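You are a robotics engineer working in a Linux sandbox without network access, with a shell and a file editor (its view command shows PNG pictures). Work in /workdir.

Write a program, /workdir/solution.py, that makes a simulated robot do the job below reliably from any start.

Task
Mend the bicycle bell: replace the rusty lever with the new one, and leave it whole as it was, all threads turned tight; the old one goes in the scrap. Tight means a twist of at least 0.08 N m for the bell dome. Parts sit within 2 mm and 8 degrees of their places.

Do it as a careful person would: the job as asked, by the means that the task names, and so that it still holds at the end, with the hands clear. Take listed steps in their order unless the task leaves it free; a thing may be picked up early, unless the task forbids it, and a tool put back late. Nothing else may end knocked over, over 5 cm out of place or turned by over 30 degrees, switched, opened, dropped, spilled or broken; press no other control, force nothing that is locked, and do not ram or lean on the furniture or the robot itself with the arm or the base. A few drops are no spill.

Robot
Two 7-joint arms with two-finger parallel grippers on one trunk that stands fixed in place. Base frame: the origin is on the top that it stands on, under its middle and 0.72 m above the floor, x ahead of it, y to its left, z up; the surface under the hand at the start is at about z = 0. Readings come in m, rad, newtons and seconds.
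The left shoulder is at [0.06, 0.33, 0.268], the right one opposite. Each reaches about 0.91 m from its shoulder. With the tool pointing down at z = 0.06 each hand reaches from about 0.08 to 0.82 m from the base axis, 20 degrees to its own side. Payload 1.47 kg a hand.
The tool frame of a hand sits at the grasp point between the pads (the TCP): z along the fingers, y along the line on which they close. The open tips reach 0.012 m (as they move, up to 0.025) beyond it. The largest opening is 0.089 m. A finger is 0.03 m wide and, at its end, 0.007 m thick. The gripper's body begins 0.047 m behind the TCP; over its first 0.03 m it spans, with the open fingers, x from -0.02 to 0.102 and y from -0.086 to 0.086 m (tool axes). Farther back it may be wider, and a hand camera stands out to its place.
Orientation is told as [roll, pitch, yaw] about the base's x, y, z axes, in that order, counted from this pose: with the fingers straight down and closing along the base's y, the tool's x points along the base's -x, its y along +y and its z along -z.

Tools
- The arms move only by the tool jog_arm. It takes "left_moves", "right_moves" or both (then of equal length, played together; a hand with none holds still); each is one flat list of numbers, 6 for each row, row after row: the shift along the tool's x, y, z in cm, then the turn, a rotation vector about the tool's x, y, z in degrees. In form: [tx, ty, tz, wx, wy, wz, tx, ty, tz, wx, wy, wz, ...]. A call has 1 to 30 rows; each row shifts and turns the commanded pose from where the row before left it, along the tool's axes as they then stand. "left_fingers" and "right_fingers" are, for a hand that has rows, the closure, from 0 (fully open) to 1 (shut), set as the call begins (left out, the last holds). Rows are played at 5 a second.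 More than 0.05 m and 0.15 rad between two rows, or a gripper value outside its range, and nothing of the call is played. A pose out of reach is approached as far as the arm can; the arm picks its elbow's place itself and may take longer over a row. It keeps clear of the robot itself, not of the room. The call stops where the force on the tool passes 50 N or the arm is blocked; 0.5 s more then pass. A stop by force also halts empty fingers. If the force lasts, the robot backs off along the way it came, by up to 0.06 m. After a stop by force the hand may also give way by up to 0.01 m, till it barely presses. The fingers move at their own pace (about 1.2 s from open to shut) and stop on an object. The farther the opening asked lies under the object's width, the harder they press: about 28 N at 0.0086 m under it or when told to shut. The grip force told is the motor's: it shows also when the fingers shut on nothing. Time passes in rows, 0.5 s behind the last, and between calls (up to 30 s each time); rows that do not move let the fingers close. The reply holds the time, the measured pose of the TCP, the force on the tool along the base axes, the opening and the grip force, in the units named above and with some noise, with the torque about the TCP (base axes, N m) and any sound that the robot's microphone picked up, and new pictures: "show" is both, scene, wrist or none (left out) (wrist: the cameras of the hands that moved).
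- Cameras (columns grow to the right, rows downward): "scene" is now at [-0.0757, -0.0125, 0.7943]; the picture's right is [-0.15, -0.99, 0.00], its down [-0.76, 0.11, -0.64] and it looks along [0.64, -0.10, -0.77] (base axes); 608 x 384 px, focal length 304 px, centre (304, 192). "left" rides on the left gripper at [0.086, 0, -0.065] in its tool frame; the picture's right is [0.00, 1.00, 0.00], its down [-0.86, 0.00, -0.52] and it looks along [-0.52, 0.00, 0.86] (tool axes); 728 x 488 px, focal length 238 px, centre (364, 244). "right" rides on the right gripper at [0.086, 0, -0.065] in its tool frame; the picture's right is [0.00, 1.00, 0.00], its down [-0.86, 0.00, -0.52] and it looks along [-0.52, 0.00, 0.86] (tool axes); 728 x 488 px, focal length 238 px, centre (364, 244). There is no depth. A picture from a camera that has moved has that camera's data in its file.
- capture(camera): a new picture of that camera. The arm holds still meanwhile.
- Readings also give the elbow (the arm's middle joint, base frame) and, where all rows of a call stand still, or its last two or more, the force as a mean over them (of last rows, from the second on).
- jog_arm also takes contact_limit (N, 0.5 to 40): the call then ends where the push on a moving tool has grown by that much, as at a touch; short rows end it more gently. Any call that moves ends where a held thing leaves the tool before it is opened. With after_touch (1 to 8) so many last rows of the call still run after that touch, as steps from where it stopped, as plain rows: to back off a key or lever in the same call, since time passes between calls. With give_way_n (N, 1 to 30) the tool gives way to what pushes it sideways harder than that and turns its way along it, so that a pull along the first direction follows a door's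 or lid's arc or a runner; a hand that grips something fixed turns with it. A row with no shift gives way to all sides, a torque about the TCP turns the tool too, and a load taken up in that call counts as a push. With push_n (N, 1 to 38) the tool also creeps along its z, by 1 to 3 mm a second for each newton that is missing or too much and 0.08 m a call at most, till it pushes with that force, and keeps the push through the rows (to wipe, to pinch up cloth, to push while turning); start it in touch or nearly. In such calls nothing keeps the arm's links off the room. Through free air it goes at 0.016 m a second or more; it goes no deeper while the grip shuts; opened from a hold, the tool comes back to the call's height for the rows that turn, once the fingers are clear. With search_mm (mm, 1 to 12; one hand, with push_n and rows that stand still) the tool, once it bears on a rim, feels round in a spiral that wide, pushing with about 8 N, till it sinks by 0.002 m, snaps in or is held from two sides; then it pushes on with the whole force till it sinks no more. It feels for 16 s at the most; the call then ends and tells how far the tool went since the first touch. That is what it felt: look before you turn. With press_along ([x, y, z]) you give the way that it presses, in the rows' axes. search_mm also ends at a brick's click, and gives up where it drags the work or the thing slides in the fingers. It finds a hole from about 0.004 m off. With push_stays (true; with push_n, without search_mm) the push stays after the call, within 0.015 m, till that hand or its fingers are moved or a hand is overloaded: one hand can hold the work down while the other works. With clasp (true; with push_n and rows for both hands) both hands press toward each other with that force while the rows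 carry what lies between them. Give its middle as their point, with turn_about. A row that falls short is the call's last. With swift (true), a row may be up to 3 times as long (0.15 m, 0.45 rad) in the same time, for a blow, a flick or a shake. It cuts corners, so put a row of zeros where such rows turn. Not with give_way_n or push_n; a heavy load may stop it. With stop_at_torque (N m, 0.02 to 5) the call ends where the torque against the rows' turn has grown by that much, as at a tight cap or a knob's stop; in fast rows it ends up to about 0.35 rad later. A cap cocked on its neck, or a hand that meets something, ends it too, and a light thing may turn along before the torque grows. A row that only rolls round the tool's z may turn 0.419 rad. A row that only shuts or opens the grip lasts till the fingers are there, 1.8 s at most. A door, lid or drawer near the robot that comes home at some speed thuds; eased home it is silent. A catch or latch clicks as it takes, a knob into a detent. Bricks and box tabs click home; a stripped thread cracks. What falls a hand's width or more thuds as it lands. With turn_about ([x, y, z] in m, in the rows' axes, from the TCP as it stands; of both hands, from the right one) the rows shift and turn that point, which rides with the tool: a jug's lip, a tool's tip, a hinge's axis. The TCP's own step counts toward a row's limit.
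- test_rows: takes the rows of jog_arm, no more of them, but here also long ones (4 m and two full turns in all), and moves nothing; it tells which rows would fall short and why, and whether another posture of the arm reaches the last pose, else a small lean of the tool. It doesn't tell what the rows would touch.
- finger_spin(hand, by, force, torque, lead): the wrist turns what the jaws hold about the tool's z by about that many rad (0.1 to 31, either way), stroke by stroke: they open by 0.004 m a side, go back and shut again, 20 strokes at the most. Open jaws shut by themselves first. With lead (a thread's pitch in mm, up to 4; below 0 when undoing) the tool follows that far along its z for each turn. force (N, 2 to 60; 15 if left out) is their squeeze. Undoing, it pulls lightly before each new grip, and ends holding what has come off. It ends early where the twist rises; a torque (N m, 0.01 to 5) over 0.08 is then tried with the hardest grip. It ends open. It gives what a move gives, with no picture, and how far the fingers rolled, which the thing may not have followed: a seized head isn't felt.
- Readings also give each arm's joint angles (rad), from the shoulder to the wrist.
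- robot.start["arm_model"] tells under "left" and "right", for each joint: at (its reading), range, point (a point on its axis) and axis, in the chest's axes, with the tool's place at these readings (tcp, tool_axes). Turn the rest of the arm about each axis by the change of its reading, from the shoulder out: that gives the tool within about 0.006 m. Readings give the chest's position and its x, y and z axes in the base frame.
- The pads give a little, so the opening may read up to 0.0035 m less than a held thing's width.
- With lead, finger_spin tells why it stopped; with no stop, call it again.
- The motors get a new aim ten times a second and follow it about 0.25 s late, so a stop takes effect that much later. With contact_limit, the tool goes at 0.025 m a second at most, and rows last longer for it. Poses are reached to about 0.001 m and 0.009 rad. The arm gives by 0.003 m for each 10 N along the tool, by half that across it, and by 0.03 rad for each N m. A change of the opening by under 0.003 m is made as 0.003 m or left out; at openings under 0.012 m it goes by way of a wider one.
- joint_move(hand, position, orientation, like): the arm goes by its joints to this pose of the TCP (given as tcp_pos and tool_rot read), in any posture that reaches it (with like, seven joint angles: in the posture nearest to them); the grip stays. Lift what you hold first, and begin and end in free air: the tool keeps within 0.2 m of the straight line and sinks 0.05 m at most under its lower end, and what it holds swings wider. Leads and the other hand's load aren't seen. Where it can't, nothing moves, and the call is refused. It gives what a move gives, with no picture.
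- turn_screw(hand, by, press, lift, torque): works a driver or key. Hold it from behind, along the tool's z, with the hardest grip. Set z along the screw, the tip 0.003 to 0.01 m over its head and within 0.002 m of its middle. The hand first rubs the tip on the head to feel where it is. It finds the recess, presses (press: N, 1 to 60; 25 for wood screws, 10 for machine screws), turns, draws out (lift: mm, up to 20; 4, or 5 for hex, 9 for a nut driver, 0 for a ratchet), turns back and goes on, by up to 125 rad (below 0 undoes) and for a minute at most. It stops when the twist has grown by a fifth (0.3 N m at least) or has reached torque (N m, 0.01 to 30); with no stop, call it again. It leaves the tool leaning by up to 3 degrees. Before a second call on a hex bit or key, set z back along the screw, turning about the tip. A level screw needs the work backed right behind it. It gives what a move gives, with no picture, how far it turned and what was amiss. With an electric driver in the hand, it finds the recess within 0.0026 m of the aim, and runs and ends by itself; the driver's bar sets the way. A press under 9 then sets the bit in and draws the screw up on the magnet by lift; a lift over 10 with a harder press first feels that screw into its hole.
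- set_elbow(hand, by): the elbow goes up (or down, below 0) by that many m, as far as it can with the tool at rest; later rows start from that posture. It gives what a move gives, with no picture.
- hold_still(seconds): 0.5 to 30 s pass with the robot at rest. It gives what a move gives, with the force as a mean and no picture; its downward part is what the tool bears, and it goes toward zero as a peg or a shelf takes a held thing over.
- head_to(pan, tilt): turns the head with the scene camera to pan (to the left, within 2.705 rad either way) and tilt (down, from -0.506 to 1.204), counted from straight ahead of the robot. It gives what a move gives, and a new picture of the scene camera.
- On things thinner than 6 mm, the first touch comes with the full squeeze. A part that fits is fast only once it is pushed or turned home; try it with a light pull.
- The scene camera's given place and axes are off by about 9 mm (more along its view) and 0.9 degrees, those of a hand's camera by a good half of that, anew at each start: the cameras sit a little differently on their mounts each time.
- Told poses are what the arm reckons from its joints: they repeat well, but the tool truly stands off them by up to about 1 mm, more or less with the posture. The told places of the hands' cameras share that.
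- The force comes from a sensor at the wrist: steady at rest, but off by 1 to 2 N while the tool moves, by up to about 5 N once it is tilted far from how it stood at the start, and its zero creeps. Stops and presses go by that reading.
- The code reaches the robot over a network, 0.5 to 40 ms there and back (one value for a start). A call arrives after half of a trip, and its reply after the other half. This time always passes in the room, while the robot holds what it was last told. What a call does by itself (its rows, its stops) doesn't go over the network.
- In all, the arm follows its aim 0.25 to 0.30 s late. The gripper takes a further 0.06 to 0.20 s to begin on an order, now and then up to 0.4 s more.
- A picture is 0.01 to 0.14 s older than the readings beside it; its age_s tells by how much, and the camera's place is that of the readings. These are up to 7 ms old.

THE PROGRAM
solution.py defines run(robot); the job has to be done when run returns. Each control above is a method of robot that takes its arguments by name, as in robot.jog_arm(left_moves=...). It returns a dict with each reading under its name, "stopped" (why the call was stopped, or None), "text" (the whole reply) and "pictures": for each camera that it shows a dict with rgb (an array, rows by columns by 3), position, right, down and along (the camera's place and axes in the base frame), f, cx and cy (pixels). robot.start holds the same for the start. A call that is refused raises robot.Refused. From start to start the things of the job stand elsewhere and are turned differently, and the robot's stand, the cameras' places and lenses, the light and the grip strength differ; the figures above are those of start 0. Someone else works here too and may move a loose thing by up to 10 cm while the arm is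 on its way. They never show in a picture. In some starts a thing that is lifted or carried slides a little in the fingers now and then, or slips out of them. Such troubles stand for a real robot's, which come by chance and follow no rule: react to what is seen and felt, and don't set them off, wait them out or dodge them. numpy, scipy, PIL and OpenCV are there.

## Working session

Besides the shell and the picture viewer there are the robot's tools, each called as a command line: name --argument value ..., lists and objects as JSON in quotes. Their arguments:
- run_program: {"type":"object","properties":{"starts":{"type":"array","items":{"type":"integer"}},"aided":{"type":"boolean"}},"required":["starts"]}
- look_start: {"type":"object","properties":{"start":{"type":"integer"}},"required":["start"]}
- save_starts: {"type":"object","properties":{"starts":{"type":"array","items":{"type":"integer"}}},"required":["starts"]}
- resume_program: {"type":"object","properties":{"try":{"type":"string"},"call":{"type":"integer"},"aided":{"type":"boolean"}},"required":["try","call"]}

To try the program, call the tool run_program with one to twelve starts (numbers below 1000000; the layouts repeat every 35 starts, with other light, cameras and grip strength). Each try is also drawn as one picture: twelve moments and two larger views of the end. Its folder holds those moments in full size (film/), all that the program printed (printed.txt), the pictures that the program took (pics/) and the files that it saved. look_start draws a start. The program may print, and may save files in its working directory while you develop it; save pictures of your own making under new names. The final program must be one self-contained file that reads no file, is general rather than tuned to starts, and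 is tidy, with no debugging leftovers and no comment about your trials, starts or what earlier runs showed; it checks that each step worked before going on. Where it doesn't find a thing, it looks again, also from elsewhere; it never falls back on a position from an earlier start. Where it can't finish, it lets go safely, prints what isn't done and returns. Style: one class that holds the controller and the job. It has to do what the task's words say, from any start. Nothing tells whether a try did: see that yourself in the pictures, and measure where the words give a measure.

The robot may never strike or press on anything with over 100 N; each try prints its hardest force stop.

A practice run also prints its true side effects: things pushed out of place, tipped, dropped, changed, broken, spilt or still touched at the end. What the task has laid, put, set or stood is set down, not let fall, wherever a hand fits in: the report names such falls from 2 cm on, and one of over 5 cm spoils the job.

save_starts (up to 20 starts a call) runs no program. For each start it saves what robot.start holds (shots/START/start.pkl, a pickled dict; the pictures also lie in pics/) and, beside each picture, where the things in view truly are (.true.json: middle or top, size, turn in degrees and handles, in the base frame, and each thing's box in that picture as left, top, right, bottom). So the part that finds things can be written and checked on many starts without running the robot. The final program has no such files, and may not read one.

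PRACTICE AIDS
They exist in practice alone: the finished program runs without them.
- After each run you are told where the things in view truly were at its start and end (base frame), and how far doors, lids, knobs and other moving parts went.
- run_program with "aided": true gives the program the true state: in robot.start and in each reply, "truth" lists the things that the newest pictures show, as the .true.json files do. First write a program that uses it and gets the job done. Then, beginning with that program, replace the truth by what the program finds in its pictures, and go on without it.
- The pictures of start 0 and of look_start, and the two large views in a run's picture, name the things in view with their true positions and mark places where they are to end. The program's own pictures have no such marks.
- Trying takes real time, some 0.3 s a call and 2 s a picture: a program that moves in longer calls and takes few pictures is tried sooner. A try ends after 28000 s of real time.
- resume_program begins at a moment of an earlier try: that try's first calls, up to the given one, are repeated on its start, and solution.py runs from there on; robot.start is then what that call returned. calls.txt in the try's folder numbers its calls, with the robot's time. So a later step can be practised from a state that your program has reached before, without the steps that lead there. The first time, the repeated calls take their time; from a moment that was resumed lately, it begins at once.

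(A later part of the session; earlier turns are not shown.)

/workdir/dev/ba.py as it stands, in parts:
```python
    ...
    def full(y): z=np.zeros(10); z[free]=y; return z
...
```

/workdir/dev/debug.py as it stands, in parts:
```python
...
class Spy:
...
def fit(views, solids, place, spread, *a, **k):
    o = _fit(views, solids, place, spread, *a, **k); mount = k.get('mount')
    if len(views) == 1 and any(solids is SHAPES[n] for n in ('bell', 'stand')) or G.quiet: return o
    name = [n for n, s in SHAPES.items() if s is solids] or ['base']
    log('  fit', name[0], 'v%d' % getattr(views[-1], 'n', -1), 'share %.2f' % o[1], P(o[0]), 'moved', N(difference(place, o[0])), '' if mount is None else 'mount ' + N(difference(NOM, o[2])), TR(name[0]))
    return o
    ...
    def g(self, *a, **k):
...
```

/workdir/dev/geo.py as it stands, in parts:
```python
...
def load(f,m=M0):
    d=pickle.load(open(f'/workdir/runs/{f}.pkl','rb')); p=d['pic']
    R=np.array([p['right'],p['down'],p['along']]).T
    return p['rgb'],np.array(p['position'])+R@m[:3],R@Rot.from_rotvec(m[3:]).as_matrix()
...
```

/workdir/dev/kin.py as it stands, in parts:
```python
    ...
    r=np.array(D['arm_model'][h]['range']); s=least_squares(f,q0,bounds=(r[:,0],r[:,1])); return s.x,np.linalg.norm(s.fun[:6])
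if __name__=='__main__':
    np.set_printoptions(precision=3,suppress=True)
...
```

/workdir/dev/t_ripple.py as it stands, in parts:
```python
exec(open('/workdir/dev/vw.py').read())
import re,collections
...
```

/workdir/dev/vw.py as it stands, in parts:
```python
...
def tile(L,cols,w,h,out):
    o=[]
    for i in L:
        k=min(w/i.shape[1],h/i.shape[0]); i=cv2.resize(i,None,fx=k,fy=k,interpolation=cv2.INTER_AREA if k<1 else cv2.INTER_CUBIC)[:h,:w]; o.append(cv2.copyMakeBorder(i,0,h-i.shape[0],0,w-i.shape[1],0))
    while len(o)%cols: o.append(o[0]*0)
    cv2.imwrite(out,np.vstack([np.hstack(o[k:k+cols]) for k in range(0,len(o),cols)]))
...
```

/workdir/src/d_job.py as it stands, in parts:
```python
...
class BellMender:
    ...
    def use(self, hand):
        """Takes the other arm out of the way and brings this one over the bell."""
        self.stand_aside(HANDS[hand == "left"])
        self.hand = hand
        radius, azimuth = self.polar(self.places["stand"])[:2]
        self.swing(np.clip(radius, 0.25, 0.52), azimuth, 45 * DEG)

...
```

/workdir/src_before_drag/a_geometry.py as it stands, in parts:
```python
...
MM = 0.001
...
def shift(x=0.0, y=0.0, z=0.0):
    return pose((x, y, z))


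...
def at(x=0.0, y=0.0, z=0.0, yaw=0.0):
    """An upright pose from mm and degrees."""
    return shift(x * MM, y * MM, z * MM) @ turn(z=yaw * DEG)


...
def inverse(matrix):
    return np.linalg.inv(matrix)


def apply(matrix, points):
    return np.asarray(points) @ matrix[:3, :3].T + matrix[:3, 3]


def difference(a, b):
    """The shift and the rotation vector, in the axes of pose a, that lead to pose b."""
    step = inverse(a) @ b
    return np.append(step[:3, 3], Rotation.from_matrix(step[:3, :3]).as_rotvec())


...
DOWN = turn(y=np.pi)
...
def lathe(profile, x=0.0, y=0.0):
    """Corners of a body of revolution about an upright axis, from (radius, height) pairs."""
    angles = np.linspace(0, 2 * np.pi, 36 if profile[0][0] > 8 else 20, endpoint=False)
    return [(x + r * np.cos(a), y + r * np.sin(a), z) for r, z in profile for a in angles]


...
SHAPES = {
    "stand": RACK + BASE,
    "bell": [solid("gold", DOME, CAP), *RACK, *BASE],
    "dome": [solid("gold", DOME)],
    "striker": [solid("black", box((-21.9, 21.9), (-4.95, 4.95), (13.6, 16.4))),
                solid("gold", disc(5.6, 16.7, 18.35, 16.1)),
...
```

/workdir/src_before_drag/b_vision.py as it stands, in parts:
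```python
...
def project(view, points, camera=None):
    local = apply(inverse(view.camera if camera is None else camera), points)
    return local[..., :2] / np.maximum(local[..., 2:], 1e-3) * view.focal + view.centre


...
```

```bash
cd /workdir; cat > /tmp/g2.py <<'E'
exec(open('/workdir/dev/vw.py').read())
D=pickle.load(open('/workdir/dev/gears.pkl','rb'))
def V(d): return SimpleNamespace(rgb=d['crop'].astype(np.float32),camera=d['camera'],focal=d['focal'],centre=d['centre'],size=np.array([80,80]),covers=[])
def ripple(view,place,r=3.9):
    angles=np.linspace(0,2*np.pi,72,endpoint=False)
    sight = apply(inverse(place), view.camera[:3, 3])
    ring = np.stack([r * np.cos(angles), r * np.sin(angles), np.full(72, 12.1 * (sight[2] > 0))], 1)
    pixels = project(view, apply(place, ring * MM))[None].astype(np.float32)
    return np.abs(np.fft.rfft(cv2.remap(view.rgb, pixels, None, cv2.INTER_CUBIC)[0].mean(1)))[9:11].max() / 36
def wrong(d):
    v=V(d); g=shift(*d['place'][:2,3],d['level'])
    if d['tilt']==0: g=g@at(z=12.1)@DOWN
    return fit([v],SHAPES['gear'],g,(6,6,0,0,0,0),[],(5,3,2,2))
if __name__=='__main__':
    L=[]
    for d in D:
        d['r']=ripple(V(d),d['place']); w=wrong(d); d['rw']=ripple(V(d),w[0]); d['sw']=w[1]
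    for d in D:
        if d['tilt']==180: print(d['run'],d['n'],'d%.0f r%.1f rw%.1f share %.2f wrong %.2f'%(d['d']*1000,d['r'],d['rw'],d['share'],d['sw']))
    U=[d for d in D if d['tilt']==0]; print('upright ripple pct',np.percentile([d['r'] for d in U],[50,90,99,100]),np.percentile([d['rw'] for d in U],[50,90,99,100]),'share diff',np.percentile([d['share']-d['sw'] for d in U],[0,1,10,50]))
    R=[d for d in D if d['tilt']==180]; S=R[::2][:18]+[d for d in U if '239' in d['run']][:3]+sorted(U,key=lambda d:-d['r'])[:3]
    ims=[]
    for d in S:
        i=cv2.resize(d['crop'][12:68,12:68,::-1],None,fx=4,fy=4,interpolation=cv2.INTER_CUBIC); cv2.putText(i,'%s t%d r%.1f'%(d['run'][9:],d['tilt'],d['r']),(2,14),0,.5,(255,0,255),1); ims.append(i)
    tile(ims,6,224,224,'view/gears.png')
E
python3 /tmp/g2.py
```

```text
034_start5 254 d151 r15.9 rw24.8 share 0.71 wrong 0.64
034_start5 255 d166 r14.0 rw31.9 share 0.88 wrong 0.77
034_start5 256 d165 r12.7 rw36.5 share 0.77 wrong 0.75
034_start5 257 d150 r10.7 rw29.4 share 0.65 wrong 0.65
034_start5 258 d149 r7.4 rw7.2 share 0.87 wrong 0.60
040_start70 18 d168 r5.3 rw16.7 share 0.89 wrong 0.80
040_start70 26 d165 r6.4 rw23.1 share 0.87 wrong 0.73
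053_start239 64 d197 r8.3 rw8.3 share 0.89 wrong 0.91
053_start239 71 d199 r6.0 rw8.7 share 0.94 wrong 0.91
053_start239 78 d198 r7.8 rw10.3 share 0.91 wrong 0.91
053_start239 85 d198 r6.5 rw9.5 share 0.92 wrong 0.91
053_start239 92 d198 r5.2 rw7.2 share 0.87 wrong 0.89
053_start239 99 d199 r2.1 rw5.7 share 0.92 wrong 0.89
053_start239 106 d198 r6.2 rw9.5 share 0.89 wrong 0.89
053_start239 113 d199 r8.0 rw10.7 share 0.91 wrong 0.89
053_start239 120 d199 r7.4 rw8.7 share 0.92 wrong 0.93
053_start241 19 d161 r4.9 rw29.0 share 0.89 wrong 0.82
053_start241 20 d161 r5.5 rw17.2 share 0.91 wrong 0.93
053_start241 21 d161 r4.3 rw22.7 share 0.89 wrong 0.84
053_start241 22 d161 r5.1 rw29.1 share 0.89 wrong 0.77
053_start241 23 d152 r2.3 rw2.1 share 0.87 wrong 0.71
053_start243 25 d155 r11.7 rw29.1 share 0.85 wrong 0.83
053_start243 26 d155 r7.3 rw6.4 share 0.95 wrong 0.78
053_start243 27 d156 r8.0 rw24.7 share 0.76 wrong 0.71
053_start243 28 d156 r8.0 rw25.4 share 0.69 wrong 0.59
053_start243 29 d144 r11.2 rw4.7 share 0.75 wrong 0.66
054_start239 6 d191 r7.8 rw13.3 share 0.97 wrong 0.95
054_start239 7 d161 r3.9 rw15.4 share 0.82 wrong 0.72
054_start239 8 d161 r2.4 rw2.4 share 0.89 wrong 0.91
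054_start239 9 d162 r0.8 rw5.2 share 0.91 wrong 0.89
054_start239 10 d161 r3.8 rw10.4 share 0.88 wrong 0.61
054_start239 13 d183 r2.3 rw6.0 share 0.76 wrong 0.62
054_start239 14 d180 r0.5 rw1.6 share 0.80 wrong 0.75
054_start239 15 d149 r0.4 rw0.5 share 0.86 wrong 0.89
054_start239 16 d152 r1.6 rw12.9 share 0.87 wrong 0.89
054_start239 17 d160 r0.6 rw10.8 share 0.78 wrong 0.67
upright ripple pct [0.59740299 1.2594002  2.92584723 4.60545015] [ 1.78729689  5.8647831  11.83866598 21.47737885] share diff [-0.12916667 -0.05676271  0.02253247  0.10416667]
```

View /workdir/view/gears.png

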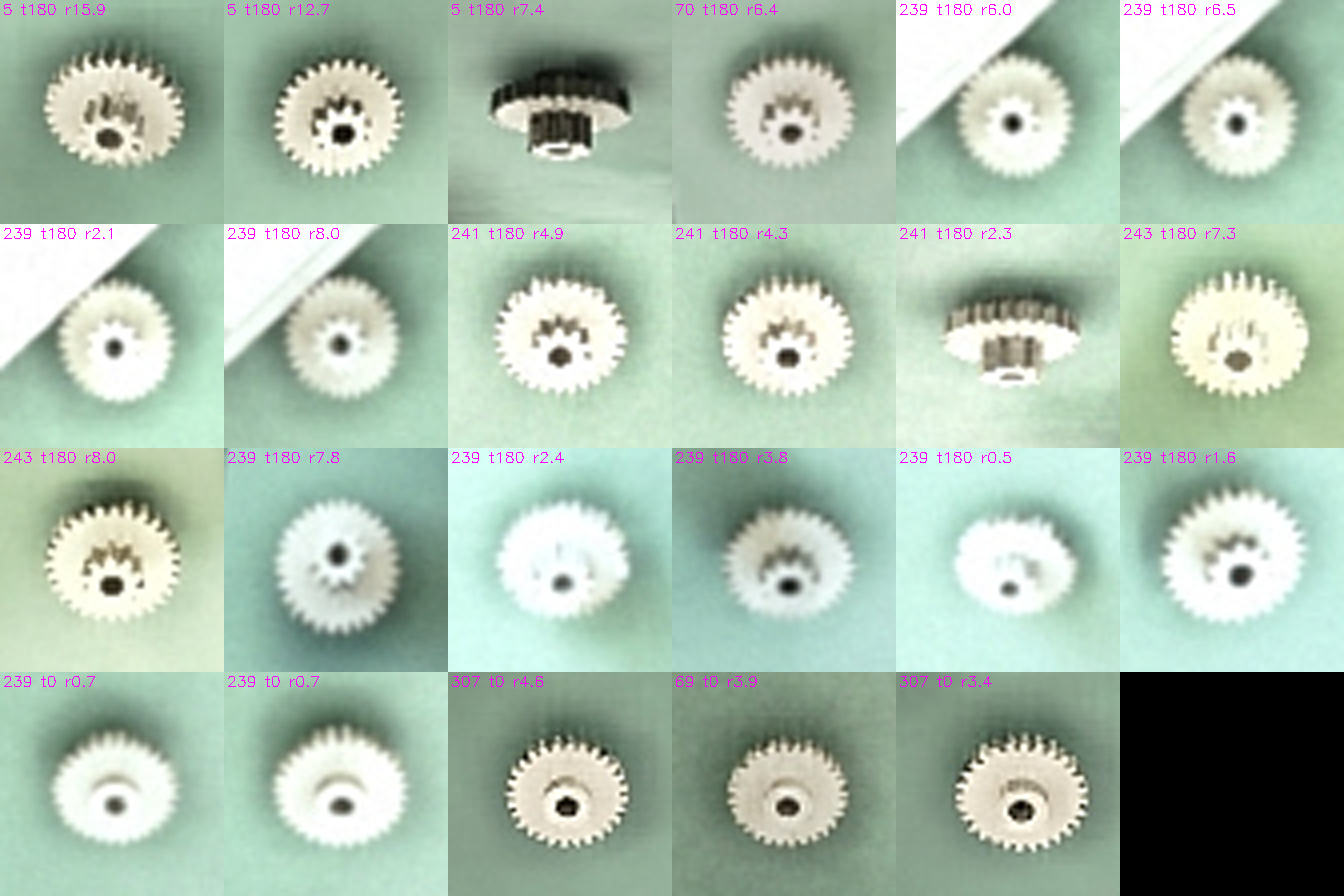

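```bash
cd /workdir; cat > /tmp/g3.py <<'E'
__name__='x'; exec(open('/tmp/g2.py').read())
body,holes=SHAPES['gear'][:2],SHAPES['gear'][2:]
def off(views,place):
    place=fit(views,body[:1],place,(3,3,0,0,0,0))[0]
    p,s,_=fit(views,holes,place,(0.1,0.1,3,0,0,0),[(body,place)],(4,3,2))
    return difference(place,p)[2]/MM,s
out=[]
for d in D:
    v=V(d); s=apply(inverse(d['place']),v.camera[:3,3]); ang=np.degrees(np.arccos(abs(s[2])/np.linalg.norm(s)))
    a=off([v],d['place']); b=off([v],wrong(d)[0]); out.append((d['tilt'],ang,*a,*b))
    if d['tilt']==180: print(d['run'],d['n'],'ang %.0f right %.1f %.2f wrong %.1f %.2f'%out[-1][1:])
O=np.array(out); U=O[O[:,0]==0]
for lo,hi in ((0,15),(15,24),(24,40),(40,90)):
    u=U[(U[:,1]>=lo)&(U[:,1]<hi)]
    if len(u): print(lo,hi,len(u),'right',np.round(np.percentile(u[:,2],[0,5,50,95,100]),1),'wrong',np.round(np.percentile(u[:,4],[0,5,50,95,100]),1))
E
python3 /tmp/g3.py
```

```text
034_start5 254 ang 42 right 0.0 0.00 wrong 0.0 0.00
034_start5 255 ang 29 right 0.0 0.00 wrong 0.0 0.00
034_start5 256 ang 28 right 0.0 0.00 wrong 0.0 0.00
034_start5 257 ang 42 right 0.0 0.00 wrong -0.0 1.00
034_start5 258 ang 76 right 0.0 0.00 wrong 0.0 0.00
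040_start70 18 ang 35 right 0.0 0.00 wrong 0.0 0.00
040_start70 26 ang 34 right 0.0 0.00 wrong 0.0 0.00
053_start239 64 ang 9 right 0.0 0.00 wrong 0.0 0.00
053_start239 71 ang 10 right 0.0 0.00 wrong 0.0 0.00
053_start239 78 ang 10 right 0.0 0.00 wrong 0.0 0.00
053_start239 85 ang 10 right 0.0 0.00 wrong 0.0 0.00
053_start239 92 ang 10 right 0.0 0.00 wrong 0.0 0.00
053_start239 99 ang 11 right 0.0 0.00 wrong 0.0 0.00
053_start239 106 ang 10 right 0.0 0.00 wrong 0.0 0.00
053_start239 113 ang 11 right 0.0 0.00 wrong 0.0 0.00
053_start239 120 ang 10 right 0.0 0.00 wrong 0.0 0.00
053_start241 19 ang 32 right 0.0 0.00 wrong 0.0 0.00
053_start241 20 ang 32 right 0.0 0.00 wrong 0.0 0.00
053_start241 21 ang 32 right 0.0 0.00 wrong 0.0 0.00
053_start241 22 ang 32 right 0.0 0.00 wrong 0.0 0.00
053_start241 23 ang 73 right 0.0 0.00 wrong 0.0 0.00
053_start243 25 ang 34 right 0.0 0.00 wrong 0.4 1.00
053_start243 26 ang 34 right 0.0 0.00 wrong 2.0 1.00
053_start243 27 ang 33 right 0.0 0.00 wrong 1.2 1.00
053_start243 28 ang 34 right 0.0 0.00 wrong 0.7 1.00
053_start243 29 ang 75 right 0.0 0.00 wrong 0.0 0.00
054_start239 6 ang 16 right 0.0 0.00 wrong -0.1 0.70
054_start239 7 ang 34 right 0.0 0.00 wrong 0.0 0.00
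054_start239 8 ang 35 right 0.0 0.00 wrong 0.0 0.00
054_start239 9 ang 35 right 0.0 0.00 wrong 0.0 0.00
054_start239 10 ang 34 right 0.0 0.00 wrong 0.0 0.00
054_start239 13 ang 44 right 0.0 0.00 wrong 0.0 0.00
054_start239 14 ang 42 right 0.0 0.00 wrong 0.0 0.00
054_start239 15 ang 27 right 0.0 0.00 wrong 1.7 0.64
054_start239 16 ang 28 right 0.0 0.00 wrong 0.6 0.82
054_start239 17 ang 43 right 0.0 0.00 wrong 0.0 0.00
0 15 14 right [0.  0.  0.  1.1 2. ] wrong [-1.  -0.3  0.   0.   0. ]
15 24 12 right [-0.1 -0.   0.   0.2  0.4] wrong [0. 0. 0. 0. 0.]
24 40 309 right [-0.   0.   0.   0.   0.5] wrong [0. 0. 0. 0. 0.]
40 90 40 right [0.  0.  0.  0.  0.2] wrong [0. 0. 0. 0. 0.]
```

```bash
cd /workdir; cat > /tmp/g3.py <<'E'
__name__='x'; exec(open('/tmp/g2.py').read())
body,holes=SHAPES['gear'][:2],SHAPES['gear'][2:]
def off(views,place,refit=True):
    if refit: place=fit(views,body[:1],place,(3,3,0,0,0,0))[0]
    hs=np.arange(-3,5.5,.1); prof=0
    for view in views:
        sight = apply(inverse(place), view.camera[:3, 3])
        ring=np.array(lathe([(1.5,12.1*(sight[2]>0))]))
        px=project(view,apply(place,(ring+hs[:,None,None]*[0,0,1])*MM)).astype(np.float32)
        prof=prof+cv2.remap(view.rgb,px,None,cv2.INTER_CUBIC).mean((1,2))
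    return hs[prof.argmin()], prof[30]-prof[54]
out=[]
for d in D:
    v=V(d); s=apply(inverse(d['place']),v.camera[:3,3]); ang=np.degrees(np.arccos(abs(s[2])/np.linalg.norm(s)))
    w=wrong(d)[0]; a=off([v],d['place']); b=off([v],w); out.append((d['tilt'],ang,*a,*b,off([v],d['place'],False)[0],off([v],w,False)[0]))
    if d['tilt']==180: print(d['run'],d['n'],'ang %.0f right %.1f %.0f wrong %.1f %.0f   norefit %.1f %.1f'%out[-1][1:])
O=np.array(out); U=O[O[:,0]==0]
for lo,hi in ((0,15),(15,24),(24,40),(40,50),(50,90)):
    u=U[(U[:,1]>=lo)&(U[:,1]<hi)]
    if len(u): print(lo,hi,len(u),*[(n,np.round(np.percentile(u[:,k],[0,5,50,95,100]),1).tolist()) for n,k in (('right',2),('wrong',4),('nr',6),('nw',7))])
E
python3 /tmp/g3.py
```

```text
034_start5 254 ang 42 right 1.0 -32 wrong 0.5 -71   norefit 0.7 0.1
034_start5 255 ang 29 right 1.2 -7 wrong 1.2 4   norefit 0.8 0.8
034_start5 256 ang 28 right 1.5 17 wrong 0.5 -49   norefit 1.2 0.4
034_start5 257 ang 42 right 1.5 48 wrong 0.0 -105   norefit 0.7 0.0
034_start5 258 ang 76 right 5.0 58 wrong -3.0 -30   norefit 5.4 -3.0
040_start70 18 ang 35 right 1.2 4 wrong 0.7 -32   norefit 0.8 0.6
040_start70 26 ang 34 right 1.0 -10 wrong 1.3 5   norefit 0.8 1.0
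053_start239 64 ang 9 right 1.4 0 wrong 0.9 -1   norefit 0.9 1.2
053_start239 71 ang 10 right 1.2 -0 wrong 1.3 1   norefit 1.1 1.7
053_start239 78 ang 10 right 0.7 -2 wrong 2.2 4   norefit 0.4 2.0
053_start239 85 ang 10 right 0.7 -3 wrong 1.8 3   norefit 0.1 1.5
053_start239 92 ang 10 right 0.5 -2 wrong 2.1 2   norefit 1.0 1.5
053_start239 99 ang 11 right 1.2 0 wrong 1.2 -1   norefit 1.0 1.5
053_start239 106 ang 10 right 0.8 -2 wrong 2.0 4   norefit 0.8 2.3
053_start239 113 ang 11 right 0.1 -5 wrong 2.0 4   norefit -0.1 2.1
053_start239 120 ang 10 right 0.4 -3 wrong 1.6 3   norefit 0.9 1.6
053_start241 19 ang 32 right 1.0 -8 wrong 1.4 9   norefit 0.9 1.2
053_start241 20 ang 32 right 1.4 25 wrong 0.6 -53   norefit 1.3 0.6
053_start241 21 ang 32 right 1.3 11 wrong 1.1 -10   norefit 1.1 0.8
053_start241 22 ang 32 right 1.3 5 wrong 1.1 -12   norefit 1.0 0.8
053_start241 23 ang 73 right 4.9 29 wrong -3.0 -42   norefit 2.9 -3.0
053_start243 25 ang 34 right 1.6 47 wrong 0.6 -63   norefit 1.3 0.5
053_start243 26 ang 34 right 0.1 -67 wrong 2.1 61   norefit 0.1 1.9
053_start243 27 ang 33 right 1.4 26 wrong 1.2 1   norefit 0.9 0.3
053_start243 28 ang 34 right 1.0 -24 wrong 0.8 -47   norefit 0.7 0.6
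053_start243 29 ang 75 right 5.4 11 wrong 5.4 36   norefit 4.0 5.4
054_start239 6 ang 16 right 1.6 0 wrong 0.9 -2   norefit 1.2 0.8
054_start239 7 ang 34 right 1.3 3 wrong 0.8 -20   norefit 1.2 0.7
054_start239 8 ang 35 right 0.4 -21 wrong 1.9 15   norefit 0.4 1.7
054_start239 9 ang 35 right 0.7 -19 wrong 1.7 20   norefit 0.7 1.6
054_start239 10 ang 34 right 1.5 8 wrong 0.4 -29   norefit 1.0 0.4
054_start239 13 ang 44 right 1.2 1 wrong 0.3 -47   norefit 0.8 0.2
054_start239 14 ang 42 right 0.9 -13 wrong 1.7 20   norefit 0.9 1.4
054_start239 15 ang 27 right 0.8 -10 wrong 1.6 10   norefit 0.8 1.3
054_start239 16 ang 28 right 1.3 -0 wrong 1.0 -10   norefit 1.1 0.9
054_start239 17 ang 43 right 1.1 1 wrong 1.4 3   norefit 1.1 0.9
0 15 14 ('right', [-3.0, -3.0, -0.9, 1.8, 2.4]) ('wrong', [-1.5, -0.5, 3.4, 5.4, 5.4]) ('nr', [-3.0, -3.0, -0.6, 0.6, 1.4]) ('nw', [-1.4, -1.2, 2.4, 5.4, 5.4])
15 24 12 ('right', [-1.1, -0.8, -0.2, 0.3, 0.5]) ('wrong', [1.9, 2.1, 2.7, 3.0, 3.1]) ('nr', [-0.8, -0.6, -0.2, 0.2, 0.3]) ('nw', [0.6, 0.6, 1.8, 2.8, 2.9])
24 40 309 ('right', [-1.4, -1.1, -0.6, 0.0, 0.5]) ('wrong', [2.0, 2.4, 3.0, 3.3, 3.6]) ('nr', [-1.2, -0.9, -0.4, 0.0, 0.4]) ('nw', [0.8, 2.1, 2.9, 3.3, 3.5])
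40 50 33 ('right', [-1.8, -1.8, -0.4, 0.2, 5.4]) ('wrong', [-3.0, 2.1, 2.9, 3.9, 3.9]) ('nr', [-1.9, -1.4, -0.1, 0.3, 5.4]) ('nw', [-3.0, 1.8, 2.7, 3.7, 3.9])
50 90 7 ('right', [-0.2, -0.2, 0.0, 5.4, 5.4]) ('wrong', [-3.0, -1.6, 2.4, 3.7, 3.8]) ('nr', [-2.5, -1.8, 0.0, 3.8, 5.4]) ('nw', [-3.0, -1.7, 1.9, 2.4, 2.5])
```

```bash
cd /workdir; cat > /tmp/g4.py <<'E'
__name__='x'; exec(open('/tmp/g2.py').read())
angles=np.linspace(0,2*np.pi,72,endpoint=False)
def feat(view,place,RI=1.6,RO=2.8):
    place=fit([view],SHAPES['gear'][:1],place,(3,3,0,0,0,0))[0]
    sight = apply(inverse(place), view.camera[:3, 3]); side=np.sign(sight[2])
    lengths=np.arange(1.5,7.5,.1)
    def ring(r):
        p=np.stack(np.broadcast_arrays(r*np.cos(angles),r*np.sin(angles),7.25+side*(1.25+lengths[:,None])),-1)
        return cv2.remap(view.rgb,project(view,apply(place,p*MM)).astype(np.float32),None,cv2.INTER_CUBIC).mean(2)
    k=(ring(RO)-ring(RI)).mean(1).argmax()
    rip=np.abs(np.fft.rfft(ring(3.9)[k]))[9:11].max()/36
    return lengths[k],rip,np.degrees(np.arccos(abs(sight[2])/np.linalg.norm(sight)))
import matplotlib; matplotlib.use('Agg'); import matplotlib.pyplot as plt
fig,ax=plt.subplots(1,2,figsize=(12,5))
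for a,(RI,RO) in zip(ax,((1.6,2.8),(1.2,3.0))):
  for d in D:
    v=V(d)
    for p,mk in ((d['place'],'o'),(d.setdefault('w',wrong(d)[0]),'x')):
        l,r,ang=feat(v,p,RI,RO)
        if ang<55: a.plot(l+np.random.uniform(-.04,.04),r,mk,ms=4,color=('r' if ang>20 else 'orange') if d['tilt']==180 else ('b' if ang>20 else 'c'))
  a.set_yscale('log'); a.grid()
plt.tight_layout(); plt.savefig('view/gf.png',dpi=80)
E
python3 /tmp/g4.py
```

```text
Traceback (most recent call last):
  File "/tmp/g4.py", line 13, in <module>
    import matplotlib; matplotlib.use('Agg'); import matplotlib.pyplot as plt
    ^^^^^^^^^^^^^^^^^
ModuleNotFoundError: No module named 'matplotlib'
```

View /workdir/view/gf.png

```text
The path /workdir/view/gf.png does not exist. Please provide a valid path.
```

```bash
cd /workdir; wc -l src/*.py; cat build.sh; cat /tmp/g4.py; cat /tmp/g2.py
```

```text
  227 src/a_geometry.py
  280 src/b_vision.py
  296 src/c_robot.py
  888 src/d_job.py
 1691 total
#!/bin/sh
cd /workdir; cat src/a_geometry.py src/b_vision.py src/c_robot.py src/d_job.py > solution.py
[ "$1" = dev ] && cat dev/debug.py >> solution.py
[ -n "$2" ] && cat "$2" >> solution.py
python3 -m pyflakes solution.py 2>/dev/null; python3 -c "import ast;ast.parse(open('solution.py').read())"; wc -l solution.py
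__name__='x'; exec(open('/tmp/g2.py').read())
angles=np.linspace(0,2*np.pi,72,endpoint=False)
def feat(view,place,RI=1.6,RO=2.8):
    place=fit([view],SHAPES['gear'][:1],place,(3,3,0,0,0,0))[0]
    sight = apply(inverse(place), view.camera[:3, 3]); side=np.sign(sight[2])
    lengths=np.arange(1.5,7.5,.1)
    def ring(r):
        p=np.stack(np.broadcast_arrays(r*np.cos(angles),r*np.sin(angles),7.25+side*(1.25+lengths[:,None])),-1)
        return cv2.remap(view.rgb,project(view,apply(place,p*MM)).astype(np.float32),None,cv2.INTER_CUBIC).mean(2)
    k=(ring(RO)-ring(RI)).mean(1).argmax()
    rip=np.abs(np.fft.rfft(ring(3.9)[k]))[9:11].max()/36
    return lengths[k],rip,np.degrees(np.arccos(abs(sight[2])/np.linalg.norm(sight)))
import matplotlib; matplotlib.use('Agg'); import matplotlib.pyplot as plt
fig,ax=plt.subplots(1,2,figsize=(12,5))
for a,(RI,RO) in zip(ax,((1.6,2.8),(1.2,3.0))):
  for d in D:
    v=V(d)
    for p,mk in ((d['place'],'o'),(d.setdefault('w',wrong(d)[0]),'x')):
        l,r,ang=feat(v,p,RI,RO)
        if ang<55: a.plot(l+np.random.uniform(-.04,.04),r,mk,ms=4,color=('r' if ang>20 else 'orange') if d['tilt']==180 else ('b' if ang>20 else 'c'))
  a.set_yscale('log'); a.grid()
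plt.tight_layout(); plt.savefig('view/gf.png',dpi=80)
exec(open('/workdir/dev/vw.py').read())
D=pickle.load(open('/workdir/dev/gears.pkl','rb'))
def V(d): return SimpleNamespace(rgb=d['crop'].astype(np.float32),camera=d['camera'],focal=d['focal'],centre=d['centre'],size=np.array([80,80]),covers=[])
def ripple(view,place,r=3.9):
    angles=np.linspace(0,2*np.pi,72,endpoint=False)
    sight = apply(inverse(place), view.camera[:3, 3])
    ring = np.stack([r * np.cos(angles), r * np.sin(angles), np.full(72, 12.1 * (sight[2] > 0))], 1)
    pixels = project(view, apply(place, ring * MM))[None].astype(np.float32)
    return np.abs(np.fft.rfft(cv2.remap(view.rgb, pixels, None, cv2.INTER_CUBIC)[0].mean(1)))[9:11].max() / 36
def wrong(d):
    v=V(d); g=shift(*d['place'][:2,3],d['level'])
    if d['tilt']==0: g=g@at(z=12.1)@DOWN
    return fit([v],SHAPES['gear'],g,(6,6,0,0,0,0),[],(5,3,2,2))
if __name__=='__main__':
    L=[]
    for d in D:
        d['r']=ripple(V(d),d['place']); w=wrong(d); d['rw']=ripple(V(d),w[0]); d['sw']=w[1]
    for d in D:
        if d['tilt']==180: print(d['run'],d['n'],'d%.0f r%.1f rw%.1f share %.2f wrong %.2f'%(d['d']*1000,d['r'],d['rw'],d['share'],d['sw']))
    U=[d for d in D if d['tilt']==0]; print('upright ripple pct',np.percentile([d['r'] for d in U],[50,90,99,100]),np.percentile([d['rw'] for d in U],[50,90,99,100]),'share diff',np.percentile([d['share']-d['sw'] for d in U],[0,1,10,50]))
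    R=[d for d in D if d['tilt']==180]; S=R[::2][:18]+[d for d in U if '239' in d['run']][:3]+sorted(U,key=lambda d:-d['r'])[:3]
    ims=[]
    for d in S:
        i=cv2.resize(d['crop'][12:68,12:68,::-1],None,fx=4,fy=4,interpolation=cv2.INTER_CUBIC); cv2.putText(i,'%s t%d r%.1f'%(d['run'][9:],d['tilt'],d['r']),(2,14),0,.5,(255,0,255),1); ims.append(i)
    tile(ims,6,224,224,'view/gears.png')
```

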